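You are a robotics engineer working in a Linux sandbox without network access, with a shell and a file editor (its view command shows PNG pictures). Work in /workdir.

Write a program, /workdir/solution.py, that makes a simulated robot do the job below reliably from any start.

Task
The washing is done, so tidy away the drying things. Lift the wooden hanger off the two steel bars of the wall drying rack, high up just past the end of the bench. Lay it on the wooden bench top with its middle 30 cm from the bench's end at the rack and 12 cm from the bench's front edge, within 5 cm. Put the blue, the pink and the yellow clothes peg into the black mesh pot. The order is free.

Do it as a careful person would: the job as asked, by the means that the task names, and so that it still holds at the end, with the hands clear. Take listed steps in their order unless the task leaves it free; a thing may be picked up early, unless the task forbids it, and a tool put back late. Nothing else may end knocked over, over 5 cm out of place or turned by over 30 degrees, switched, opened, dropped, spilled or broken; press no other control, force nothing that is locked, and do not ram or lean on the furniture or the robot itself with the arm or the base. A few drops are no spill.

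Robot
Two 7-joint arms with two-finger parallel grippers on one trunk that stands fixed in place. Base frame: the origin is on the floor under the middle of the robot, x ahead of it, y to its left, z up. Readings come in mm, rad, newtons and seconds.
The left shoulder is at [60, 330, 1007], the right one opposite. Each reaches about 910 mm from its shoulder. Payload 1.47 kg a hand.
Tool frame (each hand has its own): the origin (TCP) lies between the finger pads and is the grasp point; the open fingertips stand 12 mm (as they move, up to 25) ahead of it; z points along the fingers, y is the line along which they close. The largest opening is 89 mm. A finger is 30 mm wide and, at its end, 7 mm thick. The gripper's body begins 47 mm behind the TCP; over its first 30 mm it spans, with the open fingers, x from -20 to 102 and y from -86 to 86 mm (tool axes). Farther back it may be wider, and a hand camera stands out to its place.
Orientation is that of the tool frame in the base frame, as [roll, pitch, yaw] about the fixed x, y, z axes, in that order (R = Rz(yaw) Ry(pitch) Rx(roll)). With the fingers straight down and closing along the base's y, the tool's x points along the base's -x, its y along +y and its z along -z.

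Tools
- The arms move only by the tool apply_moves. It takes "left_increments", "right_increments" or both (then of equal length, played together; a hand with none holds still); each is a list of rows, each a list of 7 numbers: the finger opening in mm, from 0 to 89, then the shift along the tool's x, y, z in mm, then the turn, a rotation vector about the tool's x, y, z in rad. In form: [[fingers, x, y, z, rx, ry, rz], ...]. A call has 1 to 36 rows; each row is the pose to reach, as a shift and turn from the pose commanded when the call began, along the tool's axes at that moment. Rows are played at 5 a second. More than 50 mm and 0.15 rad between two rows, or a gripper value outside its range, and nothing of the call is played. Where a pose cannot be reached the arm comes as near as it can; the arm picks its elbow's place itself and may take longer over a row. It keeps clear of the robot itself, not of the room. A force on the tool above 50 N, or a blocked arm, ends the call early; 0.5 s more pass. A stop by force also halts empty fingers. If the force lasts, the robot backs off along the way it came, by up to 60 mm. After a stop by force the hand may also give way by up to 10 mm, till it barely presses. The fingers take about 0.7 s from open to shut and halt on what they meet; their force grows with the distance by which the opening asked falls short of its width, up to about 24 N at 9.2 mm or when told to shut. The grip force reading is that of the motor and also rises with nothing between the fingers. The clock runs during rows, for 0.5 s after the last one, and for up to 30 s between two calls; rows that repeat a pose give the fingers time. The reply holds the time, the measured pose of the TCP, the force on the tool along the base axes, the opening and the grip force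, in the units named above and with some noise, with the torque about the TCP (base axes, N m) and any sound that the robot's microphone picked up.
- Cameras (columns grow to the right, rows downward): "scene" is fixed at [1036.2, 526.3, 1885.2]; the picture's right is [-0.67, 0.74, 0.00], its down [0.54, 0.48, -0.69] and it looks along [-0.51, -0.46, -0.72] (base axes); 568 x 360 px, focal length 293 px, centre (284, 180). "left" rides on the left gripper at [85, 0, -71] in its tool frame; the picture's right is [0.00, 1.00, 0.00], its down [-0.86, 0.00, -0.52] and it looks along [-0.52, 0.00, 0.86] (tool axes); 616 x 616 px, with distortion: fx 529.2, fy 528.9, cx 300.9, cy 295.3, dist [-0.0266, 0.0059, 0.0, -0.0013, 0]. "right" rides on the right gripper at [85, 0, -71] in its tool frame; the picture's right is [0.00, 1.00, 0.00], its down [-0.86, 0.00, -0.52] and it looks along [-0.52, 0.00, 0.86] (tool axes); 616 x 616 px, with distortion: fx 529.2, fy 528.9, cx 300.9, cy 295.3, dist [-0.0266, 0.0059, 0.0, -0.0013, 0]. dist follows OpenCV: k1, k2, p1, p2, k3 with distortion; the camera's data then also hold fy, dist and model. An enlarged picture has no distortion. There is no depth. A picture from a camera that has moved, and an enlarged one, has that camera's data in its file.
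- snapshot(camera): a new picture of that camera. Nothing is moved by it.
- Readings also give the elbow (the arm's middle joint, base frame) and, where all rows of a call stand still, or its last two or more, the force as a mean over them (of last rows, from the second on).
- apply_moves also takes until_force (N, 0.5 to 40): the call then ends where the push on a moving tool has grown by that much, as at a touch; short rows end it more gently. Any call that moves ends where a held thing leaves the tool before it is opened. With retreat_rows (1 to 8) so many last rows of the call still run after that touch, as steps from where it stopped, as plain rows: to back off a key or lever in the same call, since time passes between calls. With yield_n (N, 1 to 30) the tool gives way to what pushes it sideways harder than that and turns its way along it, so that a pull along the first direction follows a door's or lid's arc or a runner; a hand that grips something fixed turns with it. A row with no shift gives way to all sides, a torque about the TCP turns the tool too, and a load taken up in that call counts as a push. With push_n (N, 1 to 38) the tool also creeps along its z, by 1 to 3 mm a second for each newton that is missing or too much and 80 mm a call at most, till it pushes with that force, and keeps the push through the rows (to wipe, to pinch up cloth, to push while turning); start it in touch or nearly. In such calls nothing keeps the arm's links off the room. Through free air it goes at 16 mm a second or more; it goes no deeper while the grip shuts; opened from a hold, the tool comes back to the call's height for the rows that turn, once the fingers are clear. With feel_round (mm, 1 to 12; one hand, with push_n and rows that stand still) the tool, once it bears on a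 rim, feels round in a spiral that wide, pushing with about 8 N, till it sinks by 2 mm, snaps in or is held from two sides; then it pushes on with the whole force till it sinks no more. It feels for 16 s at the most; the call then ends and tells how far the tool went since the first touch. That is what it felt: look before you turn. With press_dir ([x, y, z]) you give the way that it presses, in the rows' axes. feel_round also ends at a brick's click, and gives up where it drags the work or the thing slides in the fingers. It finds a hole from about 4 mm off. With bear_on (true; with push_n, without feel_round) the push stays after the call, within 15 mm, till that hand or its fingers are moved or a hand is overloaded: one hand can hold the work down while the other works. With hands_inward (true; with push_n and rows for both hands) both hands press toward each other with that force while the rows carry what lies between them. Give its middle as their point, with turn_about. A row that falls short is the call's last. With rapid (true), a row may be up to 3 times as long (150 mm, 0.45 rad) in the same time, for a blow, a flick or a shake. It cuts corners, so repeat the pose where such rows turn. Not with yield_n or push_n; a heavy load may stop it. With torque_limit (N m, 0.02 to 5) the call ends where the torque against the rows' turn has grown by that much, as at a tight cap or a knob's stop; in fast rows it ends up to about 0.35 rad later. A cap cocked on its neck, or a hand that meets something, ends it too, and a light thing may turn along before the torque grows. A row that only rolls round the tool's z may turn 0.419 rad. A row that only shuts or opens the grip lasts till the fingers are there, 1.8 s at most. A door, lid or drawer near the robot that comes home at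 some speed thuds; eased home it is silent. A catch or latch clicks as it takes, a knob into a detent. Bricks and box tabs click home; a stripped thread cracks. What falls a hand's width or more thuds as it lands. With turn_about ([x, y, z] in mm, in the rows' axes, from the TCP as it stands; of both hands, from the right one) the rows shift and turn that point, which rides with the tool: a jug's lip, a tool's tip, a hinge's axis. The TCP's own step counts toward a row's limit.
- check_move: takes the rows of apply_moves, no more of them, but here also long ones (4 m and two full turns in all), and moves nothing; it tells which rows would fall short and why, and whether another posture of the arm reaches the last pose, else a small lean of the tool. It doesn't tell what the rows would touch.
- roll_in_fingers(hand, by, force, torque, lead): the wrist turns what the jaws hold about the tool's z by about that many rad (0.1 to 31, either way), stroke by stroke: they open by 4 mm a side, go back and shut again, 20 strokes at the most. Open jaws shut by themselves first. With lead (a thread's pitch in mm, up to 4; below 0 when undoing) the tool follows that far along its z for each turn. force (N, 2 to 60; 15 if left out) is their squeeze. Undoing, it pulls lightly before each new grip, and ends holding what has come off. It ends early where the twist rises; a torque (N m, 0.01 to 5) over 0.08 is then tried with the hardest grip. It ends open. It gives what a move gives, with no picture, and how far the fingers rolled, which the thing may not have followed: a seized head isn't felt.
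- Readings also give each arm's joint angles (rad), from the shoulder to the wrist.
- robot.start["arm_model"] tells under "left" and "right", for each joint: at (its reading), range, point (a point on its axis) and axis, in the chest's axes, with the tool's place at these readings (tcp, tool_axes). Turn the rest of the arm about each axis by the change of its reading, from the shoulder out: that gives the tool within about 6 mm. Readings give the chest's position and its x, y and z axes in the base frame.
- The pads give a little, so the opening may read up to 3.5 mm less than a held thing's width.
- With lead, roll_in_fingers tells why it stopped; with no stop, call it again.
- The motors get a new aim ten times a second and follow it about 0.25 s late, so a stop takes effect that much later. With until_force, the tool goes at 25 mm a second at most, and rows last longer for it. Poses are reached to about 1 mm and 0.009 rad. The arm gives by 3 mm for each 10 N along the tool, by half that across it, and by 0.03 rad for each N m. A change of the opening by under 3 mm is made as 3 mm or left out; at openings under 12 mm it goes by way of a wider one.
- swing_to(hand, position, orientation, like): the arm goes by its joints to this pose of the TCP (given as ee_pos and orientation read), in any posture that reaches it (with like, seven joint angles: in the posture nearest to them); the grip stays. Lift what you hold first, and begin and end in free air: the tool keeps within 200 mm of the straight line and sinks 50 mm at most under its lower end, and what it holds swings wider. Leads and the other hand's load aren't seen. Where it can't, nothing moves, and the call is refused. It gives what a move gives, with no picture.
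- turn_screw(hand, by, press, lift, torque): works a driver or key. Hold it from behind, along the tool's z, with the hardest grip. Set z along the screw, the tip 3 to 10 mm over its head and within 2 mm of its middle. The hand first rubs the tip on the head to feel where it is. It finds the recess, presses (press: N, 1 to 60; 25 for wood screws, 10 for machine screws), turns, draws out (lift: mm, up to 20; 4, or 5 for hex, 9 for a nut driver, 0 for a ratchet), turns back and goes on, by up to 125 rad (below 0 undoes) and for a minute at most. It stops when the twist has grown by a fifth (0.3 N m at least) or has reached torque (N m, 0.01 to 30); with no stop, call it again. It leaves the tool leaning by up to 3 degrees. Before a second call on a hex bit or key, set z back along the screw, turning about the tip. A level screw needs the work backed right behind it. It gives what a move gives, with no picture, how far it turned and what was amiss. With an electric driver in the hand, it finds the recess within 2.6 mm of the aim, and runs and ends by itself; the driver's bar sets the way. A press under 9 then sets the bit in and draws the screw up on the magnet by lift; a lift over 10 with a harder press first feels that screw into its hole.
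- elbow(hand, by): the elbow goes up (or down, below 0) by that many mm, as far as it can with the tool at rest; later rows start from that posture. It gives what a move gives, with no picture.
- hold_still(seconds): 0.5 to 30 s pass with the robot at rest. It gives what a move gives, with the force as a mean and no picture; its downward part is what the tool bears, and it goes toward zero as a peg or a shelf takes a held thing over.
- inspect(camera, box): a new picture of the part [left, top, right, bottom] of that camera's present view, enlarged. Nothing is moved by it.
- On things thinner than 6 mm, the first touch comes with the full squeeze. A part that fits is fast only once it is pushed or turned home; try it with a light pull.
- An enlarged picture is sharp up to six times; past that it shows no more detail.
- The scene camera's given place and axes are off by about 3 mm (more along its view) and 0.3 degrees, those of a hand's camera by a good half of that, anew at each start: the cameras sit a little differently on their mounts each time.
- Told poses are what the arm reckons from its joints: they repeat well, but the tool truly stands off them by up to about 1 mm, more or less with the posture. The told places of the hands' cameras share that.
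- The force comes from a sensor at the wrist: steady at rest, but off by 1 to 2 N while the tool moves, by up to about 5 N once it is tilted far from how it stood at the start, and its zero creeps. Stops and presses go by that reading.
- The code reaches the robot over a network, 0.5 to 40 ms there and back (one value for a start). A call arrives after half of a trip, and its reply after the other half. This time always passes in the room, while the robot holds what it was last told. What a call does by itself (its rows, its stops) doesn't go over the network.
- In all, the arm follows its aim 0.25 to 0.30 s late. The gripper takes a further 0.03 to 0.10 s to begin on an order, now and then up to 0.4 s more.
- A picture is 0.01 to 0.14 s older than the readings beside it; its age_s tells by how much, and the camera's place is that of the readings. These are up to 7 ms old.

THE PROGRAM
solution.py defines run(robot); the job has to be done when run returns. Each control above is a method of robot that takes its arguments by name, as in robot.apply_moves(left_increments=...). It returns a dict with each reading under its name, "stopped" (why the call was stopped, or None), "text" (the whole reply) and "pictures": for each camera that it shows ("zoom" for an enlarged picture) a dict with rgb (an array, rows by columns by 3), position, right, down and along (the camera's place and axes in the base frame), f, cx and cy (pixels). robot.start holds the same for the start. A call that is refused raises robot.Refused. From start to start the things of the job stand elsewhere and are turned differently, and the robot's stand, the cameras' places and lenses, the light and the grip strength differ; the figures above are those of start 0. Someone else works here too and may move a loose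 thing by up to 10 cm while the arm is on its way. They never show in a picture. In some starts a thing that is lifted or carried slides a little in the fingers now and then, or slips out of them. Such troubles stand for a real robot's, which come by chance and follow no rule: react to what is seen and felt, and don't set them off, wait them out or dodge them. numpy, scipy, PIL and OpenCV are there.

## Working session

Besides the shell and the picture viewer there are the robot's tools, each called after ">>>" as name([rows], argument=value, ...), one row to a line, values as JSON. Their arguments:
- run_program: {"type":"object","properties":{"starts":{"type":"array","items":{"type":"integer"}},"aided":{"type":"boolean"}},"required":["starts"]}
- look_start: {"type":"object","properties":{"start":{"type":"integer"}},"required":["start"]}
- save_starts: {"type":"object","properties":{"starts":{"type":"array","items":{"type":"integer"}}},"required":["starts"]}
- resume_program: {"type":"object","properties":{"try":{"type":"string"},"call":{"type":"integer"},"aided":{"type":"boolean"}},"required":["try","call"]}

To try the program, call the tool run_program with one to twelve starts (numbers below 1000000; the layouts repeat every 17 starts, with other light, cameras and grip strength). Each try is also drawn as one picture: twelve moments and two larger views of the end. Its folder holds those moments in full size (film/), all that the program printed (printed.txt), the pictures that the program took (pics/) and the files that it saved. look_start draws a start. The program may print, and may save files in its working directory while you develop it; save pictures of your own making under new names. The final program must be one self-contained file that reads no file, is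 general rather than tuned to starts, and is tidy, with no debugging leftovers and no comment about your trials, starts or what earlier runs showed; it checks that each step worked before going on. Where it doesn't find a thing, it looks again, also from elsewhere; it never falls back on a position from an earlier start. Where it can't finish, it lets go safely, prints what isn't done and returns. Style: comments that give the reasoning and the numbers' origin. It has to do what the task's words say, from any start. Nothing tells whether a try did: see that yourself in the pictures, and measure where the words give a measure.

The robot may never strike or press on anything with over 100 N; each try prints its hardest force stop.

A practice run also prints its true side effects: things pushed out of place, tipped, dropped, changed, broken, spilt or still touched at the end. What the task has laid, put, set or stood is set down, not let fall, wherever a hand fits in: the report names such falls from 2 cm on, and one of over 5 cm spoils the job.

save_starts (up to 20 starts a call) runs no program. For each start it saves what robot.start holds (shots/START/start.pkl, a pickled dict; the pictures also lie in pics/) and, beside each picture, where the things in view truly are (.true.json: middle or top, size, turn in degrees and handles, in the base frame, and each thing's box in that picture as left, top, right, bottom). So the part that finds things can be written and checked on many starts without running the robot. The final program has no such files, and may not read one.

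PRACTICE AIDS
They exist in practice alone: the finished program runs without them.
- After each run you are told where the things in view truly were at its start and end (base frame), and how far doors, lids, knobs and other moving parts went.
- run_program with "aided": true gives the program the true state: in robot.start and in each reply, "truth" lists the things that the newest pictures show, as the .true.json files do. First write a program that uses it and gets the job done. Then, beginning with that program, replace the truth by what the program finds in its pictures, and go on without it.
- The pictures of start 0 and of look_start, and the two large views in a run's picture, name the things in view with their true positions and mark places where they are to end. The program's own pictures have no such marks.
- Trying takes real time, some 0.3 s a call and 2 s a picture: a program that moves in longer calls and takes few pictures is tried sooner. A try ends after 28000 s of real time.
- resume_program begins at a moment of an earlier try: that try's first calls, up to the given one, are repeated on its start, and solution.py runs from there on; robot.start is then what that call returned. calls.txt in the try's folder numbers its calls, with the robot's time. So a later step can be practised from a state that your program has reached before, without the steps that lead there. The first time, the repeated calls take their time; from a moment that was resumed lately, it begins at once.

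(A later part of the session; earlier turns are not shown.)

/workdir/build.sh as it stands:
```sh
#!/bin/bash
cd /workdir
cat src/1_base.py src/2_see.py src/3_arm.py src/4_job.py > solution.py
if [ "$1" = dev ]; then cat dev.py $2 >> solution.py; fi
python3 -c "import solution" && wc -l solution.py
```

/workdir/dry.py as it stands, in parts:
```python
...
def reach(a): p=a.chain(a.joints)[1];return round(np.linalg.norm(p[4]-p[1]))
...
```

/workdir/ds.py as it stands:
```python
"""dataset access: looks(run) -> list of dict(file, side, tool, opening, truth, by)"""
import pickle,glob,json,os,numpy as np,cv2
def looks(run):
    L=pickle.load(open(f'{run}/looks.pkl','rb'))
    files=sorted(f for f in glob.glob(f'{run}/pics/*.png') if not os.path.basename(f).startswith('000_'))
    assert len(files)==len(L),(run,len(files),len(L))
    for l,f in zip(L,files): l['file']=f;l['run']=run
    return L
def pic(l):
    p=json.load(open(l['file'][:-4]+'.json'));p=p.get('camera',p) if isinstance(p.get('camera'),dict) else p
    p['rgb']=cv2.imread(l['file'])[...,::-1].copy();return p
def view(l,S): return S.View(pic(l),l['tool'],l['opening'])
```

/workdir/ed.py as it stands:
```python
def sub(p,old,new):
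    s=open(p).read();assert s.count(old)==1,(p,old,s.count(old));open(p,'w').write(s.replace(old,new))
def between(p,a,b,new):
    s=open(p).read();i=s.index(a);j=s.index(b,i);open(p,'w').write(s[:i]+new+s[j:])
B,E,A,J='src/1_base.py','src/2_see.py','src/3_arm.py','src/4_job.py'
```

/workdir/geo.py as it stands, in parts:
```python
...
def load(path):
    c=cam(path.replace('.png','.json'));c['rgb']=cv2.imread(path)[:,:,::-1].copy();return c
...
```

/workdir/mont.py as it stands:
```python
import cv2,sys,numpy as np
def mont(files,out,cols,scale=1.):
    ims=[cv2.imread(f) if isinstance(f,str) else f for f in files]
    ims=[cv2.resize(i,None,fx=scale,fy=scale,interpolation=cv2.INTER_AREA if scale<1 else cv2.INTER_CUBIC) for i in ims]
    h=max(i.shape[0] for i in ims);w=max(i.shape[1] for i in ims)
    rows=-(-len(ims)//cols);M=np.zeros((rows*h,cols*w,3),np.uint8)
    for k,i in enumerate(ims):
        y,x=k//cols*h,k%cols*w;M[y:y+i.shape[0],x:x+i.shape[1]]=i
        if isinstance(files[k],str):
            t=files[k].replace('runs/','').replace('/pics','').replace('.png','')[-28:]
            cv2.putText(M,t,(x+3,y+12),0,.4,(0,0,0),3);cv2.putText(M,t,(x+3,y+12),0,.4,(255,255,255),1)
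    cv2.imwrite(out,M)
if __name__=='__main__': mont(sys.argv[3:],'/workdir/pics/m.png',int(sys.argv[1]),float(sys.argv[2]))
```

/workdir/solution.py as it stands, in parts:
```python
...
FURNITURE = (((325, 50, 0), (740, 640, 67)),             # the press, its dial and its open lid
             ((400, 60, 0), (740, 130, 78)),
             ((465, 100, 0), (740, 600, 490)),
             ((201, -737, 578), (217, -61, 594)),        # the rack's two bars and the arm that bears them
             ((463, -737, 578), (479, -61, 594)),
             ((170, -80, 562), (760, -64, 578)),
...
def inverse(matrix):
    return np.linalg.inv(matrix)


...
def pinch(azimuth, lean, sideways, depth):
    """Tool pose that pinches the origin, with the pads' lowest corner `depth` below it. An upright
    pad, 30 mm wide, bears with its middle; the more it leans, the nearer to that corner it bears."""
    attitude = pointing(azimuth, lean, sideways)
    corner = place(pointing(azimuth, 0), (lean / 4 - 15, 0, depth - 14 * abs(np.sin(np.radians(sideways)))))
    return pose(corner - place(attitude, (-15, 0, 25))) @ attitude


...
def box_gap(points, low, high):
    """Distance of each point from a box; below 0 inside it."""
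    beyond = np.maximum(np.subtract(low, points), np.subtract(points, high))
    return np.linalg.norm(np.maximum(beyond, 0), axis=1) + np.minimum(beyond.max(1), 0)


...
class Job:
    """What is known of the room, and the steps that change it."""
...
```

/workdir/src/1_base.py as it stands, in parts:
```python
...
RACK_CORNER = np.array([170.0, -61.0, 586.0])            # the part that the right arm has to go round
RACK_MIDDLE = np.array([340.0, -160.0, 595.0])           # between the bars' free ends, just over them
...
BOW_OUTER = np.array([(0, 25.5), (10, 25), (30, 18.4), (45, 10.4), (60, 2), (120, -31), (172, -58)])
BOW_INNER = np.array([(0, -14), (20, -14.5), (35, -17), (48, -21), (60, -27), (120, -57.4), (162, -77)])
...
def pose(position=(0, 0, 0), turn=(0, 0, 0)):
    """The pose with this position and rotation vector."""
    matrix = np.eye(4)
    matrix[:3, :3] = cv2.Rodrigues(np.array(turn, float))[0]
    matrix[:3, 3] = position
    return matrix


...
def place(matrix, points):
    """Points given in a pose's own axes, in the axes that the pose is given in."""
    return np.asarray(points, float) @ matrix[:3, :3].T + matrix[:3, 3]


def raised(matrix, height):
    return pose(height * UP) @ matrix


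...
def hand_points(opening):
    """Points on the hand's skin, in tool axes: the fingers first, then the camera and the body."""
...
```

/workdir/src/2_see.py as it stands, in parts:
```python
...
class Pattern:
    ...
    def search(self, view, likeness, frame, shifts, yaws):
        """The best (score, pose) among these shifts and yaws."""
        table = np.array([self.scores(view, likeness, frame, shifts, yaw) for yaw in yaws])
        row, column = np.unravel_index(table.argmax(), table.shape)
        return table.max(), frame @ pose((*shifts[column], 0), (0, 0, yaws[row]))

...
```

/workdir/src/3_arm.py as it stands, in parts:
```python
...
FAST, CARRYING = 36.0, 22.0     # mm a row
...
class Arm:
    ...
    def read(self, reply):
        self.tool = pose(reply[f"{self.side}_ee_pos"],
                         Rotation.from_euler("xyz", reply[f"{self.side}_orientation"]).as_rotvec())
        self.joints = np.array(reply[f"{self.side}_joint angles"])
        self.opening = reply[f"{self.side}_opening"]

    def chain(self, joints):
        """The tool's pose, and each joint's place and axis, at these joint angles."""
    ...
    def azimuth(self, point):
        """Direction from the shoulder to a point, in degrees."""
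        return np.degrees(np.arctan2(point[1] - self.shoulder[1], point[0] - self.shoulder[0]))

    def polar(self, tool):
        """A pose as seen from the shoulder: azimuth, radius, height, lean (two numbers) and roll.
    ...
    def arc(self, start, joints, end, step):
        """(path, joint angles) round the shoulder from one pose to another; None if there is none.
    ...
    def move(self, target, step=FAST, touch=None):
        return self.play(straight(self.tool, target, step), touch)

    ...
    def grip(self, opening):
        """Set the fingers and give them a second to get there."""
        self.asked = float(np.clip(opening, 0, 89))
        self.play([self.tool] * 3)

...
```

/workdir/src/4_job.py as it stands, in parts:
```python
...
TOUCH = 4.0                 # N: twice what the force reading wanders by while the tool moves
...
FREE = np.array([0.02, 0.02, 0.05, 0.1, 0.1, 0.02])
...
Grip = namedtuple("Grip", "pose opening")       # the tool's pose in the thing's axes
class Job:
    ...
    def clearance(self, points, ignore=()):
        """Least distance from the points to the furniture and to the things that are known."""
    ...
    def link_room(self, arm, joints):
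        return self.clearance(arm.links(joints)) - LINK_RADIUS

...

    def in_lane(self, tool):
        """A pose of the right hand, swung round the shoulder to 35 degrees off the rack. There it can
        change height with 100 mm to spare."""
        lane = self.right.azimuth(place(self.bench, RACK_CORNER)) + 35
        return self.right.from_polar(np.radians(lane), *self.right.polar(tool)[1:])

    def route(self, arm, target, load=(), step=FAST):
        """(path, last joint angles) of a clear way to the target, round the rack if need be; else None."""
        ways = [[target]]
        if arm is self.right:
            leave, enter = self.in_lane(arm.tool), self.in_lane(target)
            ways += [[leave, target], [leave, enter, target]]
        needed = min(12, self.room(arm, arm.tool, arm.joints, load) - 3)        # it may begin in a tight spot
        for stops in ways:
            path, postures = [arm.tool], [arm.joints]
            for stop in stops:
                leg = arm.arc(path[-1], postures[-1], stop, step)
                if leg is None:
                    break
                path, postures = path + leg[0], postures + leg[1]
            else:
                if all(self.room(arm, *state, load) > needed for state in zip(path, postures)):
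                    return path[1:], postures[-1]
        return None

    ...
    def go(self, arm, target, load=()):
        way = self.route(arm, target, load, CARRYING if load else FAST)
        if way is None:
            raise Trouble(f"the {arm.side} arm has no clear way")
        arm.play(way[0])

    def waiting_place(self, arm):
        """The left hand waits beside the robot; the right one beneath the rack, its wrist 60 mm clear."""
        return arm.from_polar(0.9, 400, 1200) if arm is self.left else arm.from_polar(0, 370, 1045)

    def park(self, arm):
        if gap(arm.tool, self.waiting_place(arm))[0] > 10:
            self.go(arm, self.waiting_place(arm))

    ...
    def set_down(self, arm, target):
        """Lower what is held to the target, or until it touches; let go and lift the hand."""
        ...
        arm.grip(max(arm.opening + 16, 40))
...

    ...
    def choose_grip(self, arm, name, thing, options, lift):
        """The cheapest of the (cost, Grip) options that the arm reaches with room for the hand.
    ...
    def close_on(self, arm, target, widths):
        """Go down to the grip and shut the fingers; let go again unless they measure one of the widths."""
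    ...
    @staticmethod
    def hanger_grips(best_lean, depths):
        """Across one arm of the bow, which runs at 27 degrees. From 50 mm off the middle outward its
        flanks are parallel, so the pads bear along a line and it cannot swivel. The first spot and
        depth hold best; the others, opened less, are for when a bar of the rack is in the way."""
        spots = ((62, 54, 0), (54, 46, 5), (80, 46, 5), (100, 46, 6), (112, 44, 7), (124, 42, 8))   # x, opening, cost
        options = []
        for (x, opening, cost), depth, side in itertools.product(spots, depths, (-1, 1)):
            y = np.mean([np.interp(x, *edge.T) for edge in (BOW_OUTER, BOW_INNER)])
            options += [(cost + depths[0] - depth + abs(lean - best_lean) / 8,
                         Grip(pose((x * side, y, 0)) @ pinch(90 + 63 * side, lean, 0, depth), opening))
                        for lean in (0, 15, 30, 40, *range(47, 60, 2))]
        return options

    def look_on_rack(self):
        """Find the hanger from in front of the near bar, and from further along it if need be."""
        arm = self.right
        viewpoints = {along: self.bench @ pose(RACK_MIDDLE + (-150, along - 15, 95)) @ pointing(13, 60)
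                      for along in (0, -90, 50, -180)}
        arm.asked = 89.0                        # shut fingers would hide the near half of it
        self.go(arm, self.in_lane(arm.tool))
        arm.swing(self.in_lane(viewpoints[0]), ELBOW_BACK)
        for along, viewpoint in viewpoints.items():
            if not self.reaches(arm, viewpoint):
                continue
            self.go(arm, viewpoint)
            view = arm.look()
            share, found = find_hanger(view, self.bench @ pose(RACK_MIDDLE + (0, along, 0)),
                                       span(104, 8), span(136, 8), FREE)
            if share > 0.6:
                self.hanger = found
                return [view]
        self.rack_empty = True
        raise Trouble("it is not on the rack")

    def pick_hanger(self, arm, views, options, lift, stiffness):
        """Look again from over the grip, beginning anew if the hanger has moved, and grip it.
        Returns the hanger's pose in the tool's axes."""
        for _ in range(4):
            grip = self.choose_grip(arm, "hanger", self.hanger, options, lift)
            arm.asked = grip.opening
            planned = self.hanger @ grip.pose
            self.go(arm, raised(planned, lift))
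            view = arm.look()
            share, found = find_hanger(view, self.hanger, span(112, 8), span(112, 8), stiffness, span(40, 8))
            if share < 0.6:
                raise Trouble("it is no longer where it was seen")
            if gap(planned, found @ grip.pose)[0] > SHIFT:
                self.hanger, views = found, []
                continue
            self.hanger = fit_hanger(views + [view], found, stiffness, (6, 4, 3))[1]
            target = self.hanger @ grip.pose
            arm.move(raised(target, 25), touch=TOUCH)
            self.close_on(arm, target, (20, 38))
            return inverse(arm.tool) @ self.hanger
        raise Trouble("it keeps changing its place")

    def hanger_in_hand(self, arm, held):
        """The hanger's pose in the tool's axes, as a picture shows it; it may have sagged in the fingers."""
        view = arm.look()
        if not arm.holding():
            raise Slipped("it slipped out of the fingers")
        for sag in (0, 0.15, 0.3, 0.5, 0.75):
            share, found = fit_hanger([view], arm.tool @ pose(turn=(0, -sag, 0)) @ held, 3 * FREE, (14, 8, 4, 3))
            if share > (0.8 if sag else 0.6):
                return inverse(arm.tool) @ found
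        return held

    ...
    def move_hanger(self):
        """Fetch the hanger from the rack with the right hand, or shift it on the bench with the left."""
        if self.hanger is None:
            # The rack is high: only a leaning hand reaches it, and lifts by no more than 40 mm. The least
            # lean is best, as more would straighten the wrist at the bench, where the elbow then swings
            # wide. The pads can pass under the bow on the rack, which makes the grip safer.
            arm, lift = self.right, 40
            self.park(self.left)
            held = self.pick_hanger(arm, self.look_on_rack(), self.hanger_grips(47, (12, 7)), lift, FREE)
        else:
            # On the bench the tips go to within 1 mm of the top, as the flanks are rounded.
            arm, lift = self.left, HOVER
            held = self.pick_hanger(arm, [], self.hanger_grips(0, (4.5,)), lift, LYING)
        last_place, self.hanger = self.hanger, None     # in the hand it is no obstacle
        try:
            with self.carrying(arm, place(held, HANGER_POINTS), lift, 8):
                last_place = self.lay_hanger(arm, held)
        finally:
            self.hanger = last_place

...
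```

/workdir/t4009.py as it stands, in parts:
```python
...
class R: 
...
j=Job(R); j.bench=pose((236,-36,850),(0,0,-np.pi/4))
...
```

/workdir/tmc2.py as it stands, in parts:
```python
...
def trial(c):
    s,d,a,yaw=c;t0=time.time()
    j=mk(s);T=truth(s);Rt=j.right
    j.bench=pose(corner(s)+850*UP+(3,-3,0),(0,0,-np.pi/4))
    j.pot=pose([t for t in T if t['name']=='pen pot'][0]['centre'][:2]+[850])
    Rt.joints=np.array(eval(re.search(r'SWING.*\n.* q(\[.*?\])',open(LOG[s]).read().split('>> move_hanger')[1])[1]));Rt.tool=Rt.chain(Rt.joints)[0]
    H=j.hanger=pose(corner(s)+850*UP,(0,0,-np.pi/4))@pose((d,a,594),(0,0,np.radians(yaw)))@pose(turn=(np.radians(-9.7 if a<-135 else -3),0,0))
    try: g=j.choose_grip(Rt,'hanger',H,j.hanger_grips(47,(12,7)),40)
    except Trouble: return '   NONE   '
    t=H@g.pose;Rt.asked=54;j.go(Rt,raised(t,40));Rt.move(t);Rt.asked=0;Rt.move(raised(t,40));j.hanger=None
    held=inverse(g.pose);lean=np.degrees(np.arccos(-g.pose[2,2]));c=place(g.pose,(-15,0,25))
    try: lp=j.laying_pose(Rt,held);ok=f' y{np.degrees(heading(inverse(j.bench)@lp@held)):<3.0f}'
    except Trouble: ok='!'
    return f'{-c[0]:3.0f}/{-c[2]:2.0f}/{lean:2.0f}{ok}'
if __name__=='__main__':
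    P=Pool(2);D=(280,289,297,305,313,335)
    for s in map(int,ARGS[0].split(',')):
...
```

```bash
cd /workdir && python3 - <<'E'
from ed import *
sub(J, '''    def in_lane(self, tool):
        """A pose of the right hand, swung round the shoulder to 35 degrees off the rack. There it can
        change height with 100 mm to spare."""
        lane = self.right.azimuth(place(self.bench, RACK_CORNER)) + 35
''', '''    def in_lane(self, tool, berth=35):
        """A pose of the right hand, swung round the shoulder to so many degrees off the rack. At 35 it
        can change height with 100 mm to spare; a hanger held near its end needs more."""
        lane = self.right.azimuth(place(self.bench, RACK_CORNER)) + berth
''')
sub(J, '''            leave, enter = self.in_lane(arm.tool), self.in_lane(target)
            ways += [[leave, target], [leave, enter, target]]
''', '''            leave, wide, enter = self.in_lane(arm.tool), self.in_lane(arm.tool, 55), self.in_lane(target)
            ways += [[leave, target], [leave, enter, target], [wide, target], [wide, enter, target]]
''')
E
./build.sh; time python3 tmc2.py 4,6,5 "((-250,0),(-200,-15),(-130,-20))"
```

```text
1226 solution.py
 4 a-250 y  0 114/12/51 y72 |114/12/51 y72 |126/12/51 y72 |126/12/51 y72 | 57/12/47 y72 | 65/12/47 y72 
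 4 a-200 y-15 101/12/55 y72 |101/12/55 y72 |113/12/55 y72 |113/12/55 y72 |125/12/55 y72 | 64/12/51 y72 
 4 a-130 y-20 101/12/57 y72 |101/12/57 y72 |113/12/57 y72 |125/12/57 y72 | 64/12/53 y72 | 64/12/53 y72 
 6 a-250 y  0 114/12/51 y90 |114/12/51 y90 |126/12/51 y90 |126/12/51 y90 | 57/12/47 y90 | 65/12/47 y90 
 6 a-200 y-15 102/12/53 y90 |102/12/53 y90 |114/12/53 y90 |114/12/53 y90 | 56/12/49 y90 | 64/12/49 y90 
 6 a-130 y-20 102/12/53 y90 |102/12/53 y90 |114/12/53 y90 |126/12/53 y90 | 64/12/51 y90 | 64/12/49 y90 
 5 a-250 y  0 114/12/51 y90 |114/12/51 y90 |126/12/51 y90 |126/12/51 y90 | 57/12/47 y90 | 65/12/47 y90 
 5 a-200 y-15 100/12/59 y90 |101/12/57 y90 |112/12/59 y90 |113/12/57 y90 |124/12/59 y90 | 63/12/55 y90 
 5 a-130 y-20    NONE   |   NONE   |   NONE   | 54/12/59 y90 | 55/12/57 y90 | 63/12/57 y90 
real	2m3.772s
user	3m46.976s
sys	0m0.168s
```

```bash
cd /workdir; ./build.sh dev
```

```text
1291 solution.py
```

>>> resume_program(try="021_start5002", call=82)

```text
start 5002: the program ran to its end; ended at 263 s after 46 calls; force stops 0; side effects: spare hanger tipped; spare hanger on the floor; picture: runs/022_start5002/film.png
truly, at the start (base frame, mm): clothes peg middle [663.0, 318.0, 855.0], turned 68.0 degrees; pen pot middle [735.0, 219.0, 899.0], turned 160.0 degrees; clothes peg middle [540.0, 169.0, 855.0], turned 81.0 degrees; clothes peg middle [596.0, 141.0, 855.0], turned 50.0 degrees; wooden hanger middle [397.0, -345.0, 1444.0], turned -45.0 degrees; folding bench right end top [576.0, 131.0, 850.0], turned -135.0 degrees; press heat dial middle [638.0, -239.0, 920.0], turned to 0.0 degrees (shut 0.0, open 210.0); press plug middle [822.0, -511.0, 1000.0], turned -135.0 degrees; press cord middle [795.0, -481.0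, 883.0]
truly, at the end (base frame, mm): clothes peg middle [745.0, 211.0, 883.0], turned 48.0 degrees; pen pot middle [736.0, 219.0, 899.0], turned 160.0 degrees; clothes peg middle [741.0, 229.0, 859.0], turned 171.0 degrees; clothes peg middle [736.0, 211.0, 865.0], turned 166.0 degrees; wooden hanger middle [295.0, -325.0, 6.0], turned 39.0 degrees; folding bench right end top [576.0, 131.0, 850.0], turned -135.0 degrees; bath cloth middle [215.0, -706.0, 1342.0], its own corners [[283.0, -612.0, 1209.0], [125.0, -761.0, 1207.0], [160.0, -804.0, 1280.0], [311.0, -646.0, 1279.0]], 18% lying open
truly, parts that move: press heat dial turns from 0 (shut) to 210 (open) degrees: 0 at the start, 0 to 0 on the way, 0 at the end; brushes drawer slides from 0 (shut) to 336 (open) mm: 0 at the start, 0 to 0 on the way, 0 at the end; softener drawer slides from 0 (shut) to 336 (open) mm: 0 at the start, 0 to 0 on the way, 0 at the end
The hanger: it slipped out of the fingers.
The hanger: it is not on the rack.
Stopped: the right arm has no clear way.
Not done: the hanger does not lie at its place.
```

```bash
cd /workdir && sed -n '/>> move_hanger/,$p' runs/022_start5002/log.txt | grep -v -E " l n|snap left|find_pot|find_hanger \(0.00" | head -44 | cut -c1-175; python3 - <<'E'
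import ds
from mont import mont
L=[l for l in ds.looks('runs/022_start5002') if l['side']=='right']
print([(l['n'],l['by'][0]) for l in L])
mont([l['file'] for l in L[:4]],'pics/m.png',4,0.6)
E
```

```text
>> move_hanger
      [14] t197.0 r n14 [ 218.8    4.2 1043.6] op88.8 F[0.1, -0.1, -0.1] q[0.571, -0.424, 0.461, 2.187, 0.185, 1.339, -0.175] 
      [15] t199.9 SWING r n1 [159.6, -120.6, 1539.8] q[0.335, -0.585, 0.522, 0.99, -0.283, 1.763, 0.461] None
      [16] t203.4 r n11 [ 279.6 -260.7 1540.3] op88.8 F[0.2, -0.5, -0.1] q[-0.161, -0.471, 0.579, 0.956, -0.602, 1.857, 0.606] 
      [17] snap right
   fit_hanger (1.00, [ 393.9 -284.9 1442.8] rot[-12.5   2.9 -33.4])  (0.0s)
   find_hanger (1.00, [ 393.9 -284.9 1442.8] rot[-12.5   2.9 -33.4])  (0.2s)
   choose_grip hanger ([-135.7  -52.1   14.6] rot[180. -55.  27.], 42)  (2.3s)
      [18] t208.2 r n8 [ 256.3 -250.8 1515. ] op41.6 F[0.2, -0.3, -0.1] q[0.068, -0.421, 0.433, 0.836, -0.421, 2.018, 0.232] 
      [19] snap right
   fit_hanger (1.00, [ 392.6 -284.5 1442.2] rot[-12.6   2.3 -33.4])  (0.0s)
   find_hanger (1.00, [ 392.6 -284.5 1442.2] rot[-12.6   2.3 -33.4])  (0.1s)
   fit_hanger (1.00, [ 393.2 -284.7 1442.4] rot[-12.5   2.4 -33.4])  (0.0s)
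      [20] t209.9 r n3 [ 254.6 -250.9 1498.7] op41.6 F[0.2, -0.5, -0.1] q[0.134, -0.522, 0.353, 1.023, -0.384, 1.939, 0.255] 
      [21] t211.9 r n3 [ 254.5 -250.2 1472.7] op41.6 F[-0.1, -0.8, 0.0] q[0.215, -0.635, 0.304, 1.243, -0.387, 1.848, 0.298] 
      [22] t213.6 r n5 [ 254.5 -250.1 1472.8] op26.4 F[0.0, -0.7, 0.1] q[0.215, -0.635, 0.304, 1.243, -0.387, 1.848, 0.298] 
      [23] t215.8 r n8 [ 254.7 -250.3 1513.6] op26.0 F[0.1, -0.3, -0.7] q[0.101, -0.435, 0.422, 0.864, -0.435, 2.009, 0.236] 
      [24] snap right
   fit_hanger (1.00, [ 391.6 -285.9 1465. ] rot[-11.8  10.1 -35.3])  (0.0s)
   hanger_in_hand [ 57.1  13.4 137.6] rot[142.4 -53.3  49.2]  (0.0s)
   laying_pose [468.   13.2 876.4] rot[170.1 -61.3  62.7]  (1.1s)
      [25] t219.0 r n24 [ 162.8 -147.2 1513.3] op0.0 F[0.0, -0.6, -0.3] q[0.419, -0.515, 0.393, 0.887, -0.138, 1.953, 0.086] stopped in row 8 (right hand): the held thing left
The hanger: it slipped out of the fingers.
>> survey
      [26] t224.7 r n24 [ 415.7 -227.4 1045.2] op0.0 F[0.3, -0.3, -0.3] q[0.271, -0.368, 0.009, 2.182, 0.005, 1.33, -0.003] 
      [27] t226.2 r n5 [ 429.9 -329.3 1045.5] op0.0 F[-0.1, -0.1, -0.1] q[0.134, -0.375, -0.112, 2.187, -0.042, 1.326, 0.038] 
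>> move_hanger
      [37] t249.1 r n14 [ 218.4    5.2 1044.8] op88.8 F[0.3, -0.1, -0.1] q[0.696, -0.4, 0.36, 2.183, 0.143, 1.335, -0.134] 
      [38] t252.0 SWING r n1 [159.3, -120.9, 1540.0] q[0.333, -0.578, 0.524, 0.979, -0.278, 1.77, 0.456] None
      [39] t254.8 r n11 [ 279.8 -261.1 1540.1] op88.8 F[0.2, -0.5, 0.1] q[-0.169, -0.473, 0.581, 0.958, -0.602, 1.859, 0.611] 
      [40] snap right
      [41] t257.3 r n5 [ 217.1 -324.9 1539.8] op88.8 F[0.2, -0.7, -0.2] q[0.01, -0.641, 0.34, 1.084, -0.599, 1.866, 0.501] 
      [42] snap right
      [43] t259.5 r n7 [ 315.4 -225.7 1540.6] op88.8 F[0.2, -0.5, -0.2] q[-0.367, -0.33, 0.895, 0.796, -0.695, 1.908, 0.672] 
      [44] snap right
      [45] t262.5 r n11 [ 153.6 -388.8 1540.7] op88.8 F[0.4, -0.4, 0.0] q[0.052, -0.756, 0.183, 1.087, -0.579, 1.901, 0.335] 
      [46] snap right
The hanger: it is not on the rack.
>> survey
Stopped: the right arm has no clear way.
Not done: the hanger does not lie at its place.
[(17, 'look_on_rack'), (19, 'pick_hanger'), (24, 'hanger_in_hand'), (40, 'look_on_rack'), (42, 'look_on_rack'), (44, 'look_on_rack'), (46, 'look_on_rack')]
```

View /workdir/pics/m.png

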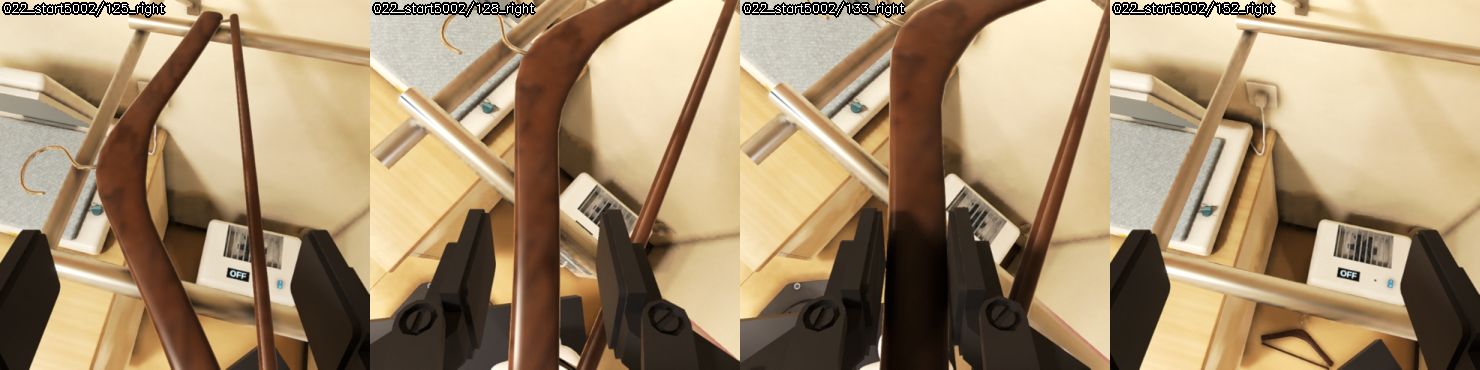

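```bash
cd /workdir; ./build.sh; python3 - <<'E'
import re,glob,numpy as np
from scipy.spatial.transform import Rotation as R
out=[]
for f in sorted(glob.glob('runs/01[256]_start*/log.txt')+glob.glob('runs/02[01]_start*/log.txt')):
    t=open(f).read()
    h=re.findall(r'hanger_in_hand \[(.*?)\] rot\[(.*?)\]',t)
    g=re.search(r'choose_grip hanger \(\[(.*?)\] rot\[(.*?)\]',t)
    if len(h)<2: continue
    e=lambda s:R.from_euler('xyz',np.array(s.split(),float),degrees=True)
    G=e(g[2]);a,b=[np.degrees((G*e(x[1])*G*G.inv()).as_rotvec()) for x in h[:2]]
    ax=G.apply([0,1,0]);out.append((round(b@ax,1),round(a@ax,1),f[5:8]+f[14:-8]))
out.sort();print('pivot about closing line (after carry, after lift):');print(' '.join(f'{b}/{a}' for b,a,n in out));print(out[0][2],out[-1][2])
E
cat > t22.py <<'E'
exec(open('t4009.py').read().split("a=j.right")[0])
a=j.right;j.bench=pose((272,-3,850),(0,0,-np.pi/4));a.opening=89
for q in ([0.052, -0.756, 0.183, 1.087, -0.579, 1.901, 0.335],[0.01, -0.641, 0.34, 1.084, -0.599, 1.866, 0.501],[-0.367, -0.33, 0.895, 0.796, -0.695, 1.908, 0.672]):
    a.joints=np.array(q);a.tool=a.chain(a.joints)[0];target=j.waiting_place(a)
    print(a.polar(a.tool),j.route(a,target) is not None)
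    leave,enter=j.in_lane(a.tool),j.in_lane(target)
    path,post=[a.tool],[a.joints];o=''
    for st in (leave,enter,target):
        leg=a.arc(path[-1],post[-1],st,FAST)
        if leg is None: o+=' NONE';break
        path,post=path+leg[0],post+leg[1];o+=f' [hand {min(j.clearance(place(t,hand_points(89))) for t in leg[0]):.0f} links {min(j.link_room(a,q) for q in leg[1]):.0f} {leg[1][-1]}]'
    print('   ',o)
E
python3 t22.py
```

```text
1226 solution.py
pivot about closing line (after carry, after lift):
-9.9/0.1 -8.3/0.0 -7.7/-3.0 -6.7/0.2 -5.3/0.4 -4.9/0.4 -4.0/-1.1 -3.9/0.8 -3.4/0.3 -2.9/0.6 -1.9/0.3 -1.1/-0.1 -0.4/0.3 -0.3/0.2 -0.1/-0.1 -0.0/-0.5 0.0/-0.3 0.0/0.0 -0.0/0.3 0.1/-0.0 0.1/0.4 0.2/-0.3 0.2/-0.2 0.2/0.0 0.2/0.2 0.3/-0.0 0.3/0.2 0.3/0.3 0.6/0.2 0.7/-0.1 0.8/0.0 0.8/0.6 1.0/0.3 1.0/0.4 1.0/0.8 1.1/0.3 1.3/-0.1 1.5/0.6 1.6/0.3 2.0/-0.0 2.1/0.7 2.5/0.8 4.3/0.6 5.7/0.8
0215003 0152001
[  -0.561  110.801 1540.181    0.006   -1.047    0.007] True
     [hand 77 links 13 [ 1.029 -0.801 -0.032  1.118  0.099  1.782 -0.063]] [hand 78 links 16 [ 0.972 -0.374  0.129  2.184  0.048  1.329 -0.045]] [hand 142 links 37 [ 0.441 -0.401 -0.366  2.181 -0.144  1.339  0.135]]
[   0.027  156.467 1539.845   -0.585   -0.872   -0.592] True
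     [hand 77 links 128 [ 0.625 -0.744  0.244  1.114 -0.151  1.747  0.255]] [hand 119 links 90 [ 0.887 -0.379  0.199  2.183  0.076  1.331 -0.071]] [hand 142 links 39 [ 0.357 -0.39  -0.297  2.182 -0.115  1.335  0.108]]
[   0.387  276.035 1540.278   -0.849   -0.61    -0.951] True
     [hand 79 links 143 [ 0.141 -0.44   0.803  0.82  -0.411  1.828  0.571]] [hand 137 links 98 [ 0.819 -0.384  0.256  2.183  0.098  1.333 -0.092]] [hand 142 links 40 [ 0.29  -0.383 -0.242  2.183 -0.092  1.332  0.087]]
```

```bash
cd /workdir && for f in runs/01[25]_start*/log.txt; do grep -B1 "hanger_in_hand" $f | grep fit_hanger | sed -n 2p | sed -E 's/ +/ /g; s/ fit_hanger \(([0-9.]+), \[[^]]*\] rot(\[[^]]*\]).*(tilt[0-9.None]+) err(\[[^]]*\]).*/\1 est\2 true \3 err\4/' | tr '\n' ' '; echo ${f:5:13}; done; grep -B1 "hanger_in_hand" runs/021_start5003/log.txt runs/016_start3015/log.txt | cut -d- -f2- | cut -c1-130
```

```text
0.91 est[-0.2 1. 33.5] true tilt0 err[-0.7 -0.7 -2.9] 012_start28/l
0.91 est[ 1.7 0.5 44.3] true tilt5 err[2. 0.9 1.8] 012_start29/l
1.00 est[-0.6 -0.8 44.7] true tilt2 err[-0.5 0.8 3.2] 012_start30/l
0.94 est[ 7.5 10. 45.9] true tilt12 err[ 0.4 2.4 -0.6] 012_start31/l
0.84 est[ 0.6 -0.7 43.9] true tilt2 err[-0. 0.6 6.9] 012_start32/l
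1.00 est[-0.1 -0.5 44.4] true tilt1 err[-3. 0.3 2.8] 012_start33/l
0.85 est[-0.1 -0.7 44.4] true tilt1 err[ 2.6 -0.4 -0.7] 012_start42/l
0.76 est[ 0.1 7.9 44.3] true tilt8 err[0.8 3.7 4.6] 015_start1011
0.72 est[ 0.6 -5.1 42.8] true tilt1 err[ 1.4 -0.4 4.6] 015_start2001
1.00 est[ 0. -0.3 44.8] true tilt1 err[-0.9 2.6 3.3] 015_start2002
0.93 est[-0.2 -0.6 44.6] true tilt2 err[-1.1 1.5 3.4] 015_start2003
0.90 est[ 0.6 -3.7 44.1] true tilt1 err[ 0. -1.3 6.3] 015_start2004
1.00 est[ 0.3 0.4 45.1] true tilt0 err[-2.1 0.2 1.8] 015_start2005
0.79 est[-0.1 -0.3 44.6] true tilt0 err[-2.2 -2.1 0.5] 015_start2006
0.82 est[ 0.5 -1.4 44.6] true tilt2 err[ 0.1 -1.7 2.7] 015_start2007
0.89 est[-0.4 9.2 44.9] true tilt9 err[-2. 0.6 0.8] 015_start2008
0.84 est[ 1.1 -1. 20.7] true tilt1 err[-2.5 -0.5 2. ] 015_start2009
0.86 est[-1. -0.2 30.1] true tilt1 err[-5.9 1.4 -3.1] 015_start2010
0.76 est[-1.6 4.5 45.9] true tilt2 err[1.1 2.8 1.1] 015_start2011
   fit_hanger (1.00, [ 433.3 -310.1 1486. ] rot[-11.6   0.9 -45.7])  (0.0s)
46.5  42.5]  (0.0s)
-
   fit_hanger (0.79, [602.2 155.9 983.3] rot[ 4.1 13.4 45.3])  (0.0s)
57.4  55.2]  (0.1s)
-
   fit_hanger (1.00, [ 362.4 -376.2 1486.4] rot[ -9.9   0.7 -45.2])  (0.0s)
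40.8  36.8]  (0.0s)
-
   fit_hanger (0.87, [534.5  90.6 991.1] rot[ 0.1  1.  45.2])  (0.0s)
41.9  37.3]  (0.0s)
```

```bash
cd /workdir && python3 - <<'E'
import re,glob,numpy as np
from scipy.spatial.transform import Rotation as R
out=[]
for f in sorted(glob.glob('runs/01[256]_start*/log.txt')+glob.glob('runs/02[01]_start*/log.txt')):
    t=open(f).read()
    h=re.findall(r'hanger_in_hand \[(.*?)\] rot\[(.*?)\]',t)
    g=re.search(r'choose_grip hanger \(\[(.*?)\] rot\[(.*?)\]',t)
    if len(h)<2: continue
    e=lambda s:R.from_euler('xyz',np.array(s.split(),float),degrees=True)
    G=e(g[2]);b=np.degrees((G*e(h[1][1])).as_rotvec());ax=G.apply([0,1,0])
    ops=[float(x) for x in re.findall(r' r n\d+ .* op([\d.]+)',t.split('>> move_hanger')[1].split('>> set_down')[0])];ops=[o for o in ops if o<40]
    p0=np.array(h[0][0].split(),float);hp=inv=None
    H=np.eye(4);H[:3,:3]=e(h[0][1]).as_matrix();H[:3,3]=p0;c=np.linalg.inv(H)@[-15,0,25,1]
    out.append((round(b@ax,1),ops[0],ops[-1],g[2].split()[1],c[:3].round(0).tolist(),f[5:8]+'_'+f[14:-8]))
out.sort()
for o in out[:11]+out[18:26]: print(*o)
E
```

```text
-9.9 29.7 28.3 -55. [-62.0, -14.0, -12.0] 021_5003
-8.3 29.5 29.5 -47. [-64.0, -16.0, -12.0] 015_2008
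-7.7 29.5 29.5 -54. [-64.0, -15.0, -12.0] 015_2011
-6.7 29.6 29.1 -54. [-64.0, -16.0, -11.0] 015_1011
-5.3 29.7 29.1 -54. [-63.0, -15.0, -12.0] 012_31
-4.9 29.6 29.6 -54. [-64.0, -17.0, -11.0] 020_5007
-4.0 29.6 29.6 -49. [-64.0, -16.0, -12.0] 021_5008
-3.9 29.7 29.3 -54. [-64.0, -17.0, -11.0] 020_5004
-3.4 29.6 29.6 -54. [-63.0, -16.0, -12.0] 020_5005
-2.9 29.7 28.8 -53. [-64.0, -14.0, -12.0] 021_5001
-1.9 29.4 29.4 -54. [-64.0, -13.0, -12.0] 020_5014
0.0 29.7 29.7 -54. [-63.0, -15.0, -11.0] 016_3002
0.1 29.7 29.7 -47. [-64.0, -18.0, -11.0] 015_2005
0.1 29.7 29.7 -54. [-63.0, -16.0, -12.0] 015_2010
0.2 29.5 29.5 -49. [-65.0, -16.0, -12.0] 021_5022
0.2 29.6 29.6 -47. [-65.0, -15.0, -13.0] 016_3001
0.2 29.6 29.6 -47. [-64.0, -17.0, -13.0] 012_33
0.2 29.6 29.6 -54. [-62.0, -16.0, -11.0] 020_5011
0.3 29.5 29.5 -47. [-65.0, -15.0, -12.0] 016_3008
```

```bash
cd /workdir && python3 - <<'E'
import re,glob,numpy as np
from scipy.spatial.transform import Rotation as R
import solution as S
out=[]
for f in sorted(glob.glob('runs/01[256]_start*/log.txt')+glob.glob('runs/02[01]_start*/log.txt')):
    t=open(f).read()
    h=re.findall(r'hanger_in_hand \[(.*?)\] rot\[(.*?)\]',t)
    if len(h)<2: continue
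    e=lambda s:R.from_euler('xyz',np.array(s.split(),float),degrees=True)
    ops=[float(x) for x in re.findall(r' r n\d+ .* op([\d.]+)',t.split('>> move_hanger')[1].split('>> set_down')[0])];ops=[o for o in ops if o<40]
    c=[]
    for k in (0,1):
        H=np.eye(4);H[:3,:3]=e(h[k][1]).as_matrix();H[:3,3]=np.array(h[k][0].split(),float);c.append((np.linalg.inv(H)@[-15,0,25,1])[2])
    out.append((round(c[1]-c[0],1),round(ops[-1]-ops[0],1),f[14:-8]))
out.sort();print('depth lost, opening change:',' '.join(f'{a}/{b}' for a,b,c in out));print([o for o in out if o[2]=='3015'])
class Rb:
    class Refused(Exception): pass
import pickle;Rb.start=pickle.load(open('shots/0/start.pkl','rb'));j=S.Job(Rb)
H=j.bench@S.pose((334.5,-153,594),(np.radians(-9.7),0,0))
for x,d in ((62,12),(62,16),(65,16),(62,18),(66,18),(67,20)):
    y=np.mean([np.interp(x,*e.T) for e in (S.BOW_OUTER,S.BOW_INNER)]);r=[]
    for lean in (47,51,55):
        P=S.place(S.inverse(j.bench)@H@S.pose((-x,y,0))@S.pinch(27,lean,0,d),S.hand_points(54))
        r.append(f'box{S.box_gap(P,*S.FURNITURE[3]).min():.0f} round{(np.hypot(P[:,0]-209,P[:,2]-586)-8).min():.0f}')
    print(x,d,r)
E
```

```text
depth lost, opening change: -6.2/0.0 -4.3/0.0 -3.6/-0.5 -2.1/-1.4 -1.9/0.0 -1.4/0.0 -1.2/0.0 -1.2/0.0 -0.9/0.0 -0.6/0.0 -0.4/-0.4 -0.4/0.0 -0.2/0.0 -0.2/0.0 -0.2/0.0 -0.0/0.0 0.0/0.0 0.1/0.0 0.2/0.0 0.2/0.0 0.3/0.0 0.3/0.0 0.4/-0.6 0.5/0.0 0.5/0.0 0.5/0.0 0.7/0.0 0.8/0.0 0.9/0.0 0.9/0.0 1.0/0.0 1.6/0.0 1.9/0.0 2.4/0.0 3.1/0.0 3.5/0.0 3.6/0.0 3.7/0.0 3.7/0.0 4.8/0.0 4.9/-0.9 6.2/0.0 6.9/0.0 7.1/0.0
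[(np.float64(3.7), 0.0, '3015')]
62 12 ['box15 round18', 'box13 round16', 'box11 round13']
62 16 ['box12 round14', 'box10 round12', 'box7 round10']
65 16 ['box10 round13', 'box8 round11', 'box6 round9']
62 18 ['box10 round13', 'box8 round10', 'box5 round8']
66 18 ['box8 round11', 'box6 round9', 'box4 round7']
67 20 ['box6 round9', 'box4 round7', 'box2 round4']
```

```bash
cd /workdir && python3 - <<'E'
from ed import *
between(J, "    def hanger_grips(best_lean, depths):", "    def look_on_rack", '''    def hanger_grips(best_lean, depths, spots=(65,)):
        """Across one arm of the bow, at these distances from its middle; the deepest is the safest.
        At 65 mm it runs at 27 degrees between parallel flanks, so the pads bear along a line and it
        cannot swivel. Further in they bear on points; further out its weight turns it in the grip."""
        options = []
        for x, depth, side in itertools.product(spots, depths, (-1, 1)):
            y = np.mean([np.interp(x, *edge.T) for edge in (BOW_OUTER, BOW_INNER)])
            inward = 90 + (90 - min(27, x / 2)) * side
            options += [(depths[0] - depth + abs(lean - best_lean) / 8,
                         Grip(pose((x * side, y, 0)) @ pinch(inward, lean, 0, depth), 54))
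                        for lean in (0, 15, 30, 40, *range(47, 60, 2))]
        return options

''')
sub(J, "for along in (0, -90, 50, -180)}", "for along in (0, -90, 50)}")
sub(J, "self.close_on(arm, target, (20, 38))", "self.close_on(arm, target, (20, 44))")
sub(J, '''    def in_lane(self, tool, berth=35):
        """A pose of the right hand, swung round the shoulder to so many degrees off the rack. At 35 it
        can change height with 100 mm to spare; a hanger held near its end needs more."""
        lane = self.right.azimuth(place(self.bench, RACK_CORNER)) + berth
''', '''    def in_lane(self, tool):
        """A pose of the right hand, swung round the shoulder to 35 degrees off the rack. There it can
        change height with 100 mm to spare."""
        lane = self.right.azimuth(place(self.bench, RACK_CORNER)) + 35
''')
sub(J, '''            leave, wide, enter = self.in_lane(arm.tool), self.in_lane(arm.tool, 55), self.in_lane(target)
            ways += [[leave, target], [leave, enter, target], [wide, target], [wide, enter, target]]
''', '''            leave, enter = self.in_lane(arm.tool), self.in_lane(target)
            ways += [[leave, target], [leave, enter, target]]
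''')
sub(J, '''    def hanger_in_hand(self, arm, held):''', '''    def pick_from_rack(self, lift):
        """Grip the hanger on the rack. Only a leaning hand reaches it. The least lean is best, as more
        would straighten the wrist at the bench, where the elbow then swings wide. The pads can pass
        under the bow here, by as much as leaves it a mere 10 mm to sink when it is let go."""
        arm, views, grips = self.right, self.look_on_rack(), self.hanger_grips(47, (16, 12))
        try:
            self.choose_grip(arm, "hanger", self.hanger, grips, lift)
        except Trouble:
            # The near bar is in the way. A grip further in will do to slide it back to the rack's middle.
            held = self.pick_hanger(arm, views, self.hanger_grips(47, (9,), (52, 40, 28)), lift, FREE)
            off_middle = RACK_MIDDLE[0] - place(inverse(self.bench), self.hanger[:3, 3])[0]
            arm.move(pose(off_middle * self.bench[:3, 0]) @ arm.tool, 8, touch=TOUCH)
            self.hanger, views = arm.tool @ held, []
            self.set_down(arm, arm.tool)
        return self.pick_hanger(arm, views, grips, lift, FREE)

    def hanger_in_hand(self, arm, held):''')
between(J, "            # The rack is high: only a leaning", "        else:\n            # On the bench the tips", '''            arm, lift = self.right, 40          # the rack is too high for more
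            self.park(self.left)
            held = self.pick_from_rack(lift)
''')
E
./build.sh; sed -i 's/hanger_grips(47,(12,7))/hanger_grips(47,(16,12))/' tmc.py dry.py; python3 - <<'E'
s=open('/workdir/tmc2.py').read()
s=s.replace("""    try: g=j.choose_grip(Rt,'hanger',H,j.hanger_grips(47,(12,7)),40)
    except Trouble: return '   NONE   '
""","""    pre=''
    try: g=j.choose_grip(Rt,'hanger',H,j.hanger_grips(47,(16,12)),40)
    except Trouble:
      try:
        g=j.choose_grip(Rt,'hanger',H,j.hanger_grips(47,(9,),(52,40,28)),40);t=H@g.pose;Rt.asked=54;j.go(Rt,raised(t,40));Rt.move(t)
        pre=f's{-place(g.pose,(-15,0,25))[0]:.0f}/{np.degrees(np.arccos(-g.pose[2,2])):.0f} '
        sh=pose((340-place(inverse(j.bench),H[:3,3])[0])*j.bench[:3,0]);Rt.move(sh@t);H=j.hanger=sh@H;Rt.move(raised(Rt.tool,35));pre+=f'r{reach(Rt)} '
        g=j.choose_grip(Rt,'hanger',H,j.hanger_grips(47,(16,12)),40)
      except Trouble: return pre+'NONE'
""").replace("return f'{-c[0]:3.0f}","return pre+f'{-c[0]:2.0f}").replace("D=(280,289,297,305,313,335)","D=(285,300,315,335,375)")
open('/workdir/tmc2.py','w').write(s)
E
time python3 tmc2.py 4,6,5 "((-117,12),(-153,0),(-250,0),(-200,-15))"
```

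```text
1239 solution.py
 4 a-117 y 12 s31/47 r627 68/16/47 y72 |s31/47 r627 68/16/47 y72 |s43/47 r622 68/16/47 y72 |68/16/47 y72 |68/16/47 y72 
 4 a-153 y  0 s30/51 r626 67/16/49 y72 |s30/51 r626 67/16/49 y72 |s30/51 r626 67/16/49 y72 |67/16/49 y72 |67/16/49 y72 
 4 a-250 y  0 s31/47 r621 68/16/47 y72 |s31/47 r621 68/16/47 y72 |s43/47 r622 68/16/47 y72 |68/16/47 y72 |68/16/47 y72 
 4 a-200 y-15 s30/53 r627 67/16/51 y72 |s30/53 r627 67/16/51 y72 |s42/53 r623 67/16/51 y72 |67/16/51 y72 |67/16/49 y72 
 6 a-117 y 12 s31/47 r617 68/16/47 y90 |s31/47 r617 68/16/47 y90 |s43/47 r614 68/16/47 y90 |68/16/47 y90 |68/16/47 y90 
 6 a-153 y  0 s31/49 r622 68/16/47 y90 |s31/49 r622 68/16/47 y90 |s31/49 r622 68/16/47 y90 |68/16/47 y90 |68/16/47 y90 
 6 a-250 y  0 s31/47 r616 68/16/47 y90 |s31/47 r616 68/16/47 y90 |s43/47 r618 68/16/47 y90 |68/16/47 y90 |68/16/47 y90 
 6 a-200 y-15 s30/51 r620 68/16/47 y90 |s30/51 r620 68/16/47 y90 |s43/49 r627 68/16/47 y90 |68/16/47 y90 |68/16/47 y90 
 5 a-117 y 12 s30/51 r623 68/16/47 y90 |s30/51 r623 68/16/47 y90 |s43/49 r625 68/16/47 y90 |68/16/47 y90 |68/16/47 y90 
 5 a-153 y  0 s29/55 r625 67/16/51 y90 |s29/55 r625 67/16/51 y90 |s29/55 r625 67/16/51 y90 |67/16/51 y90 |67/16/51 y90 
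 5 a-250 y  0 s31/49 r622 68/16/47 y90 |s31/49 r622 68/16/47 y90 |s31/49 r622 68/16/47 y90 |68/16/47 y90 |68/16/47 y90 
 5 a-200 y-15 s29/57 r628 67/16/53 y90 |s29/57 r627 67/16/53 y90 |s41/57 r621 67/16/53 y90 |67/16/53 y90 |67/16/53 y90 
real	1m4.089s
user	1m57.244s
sys	0m0.148s
```

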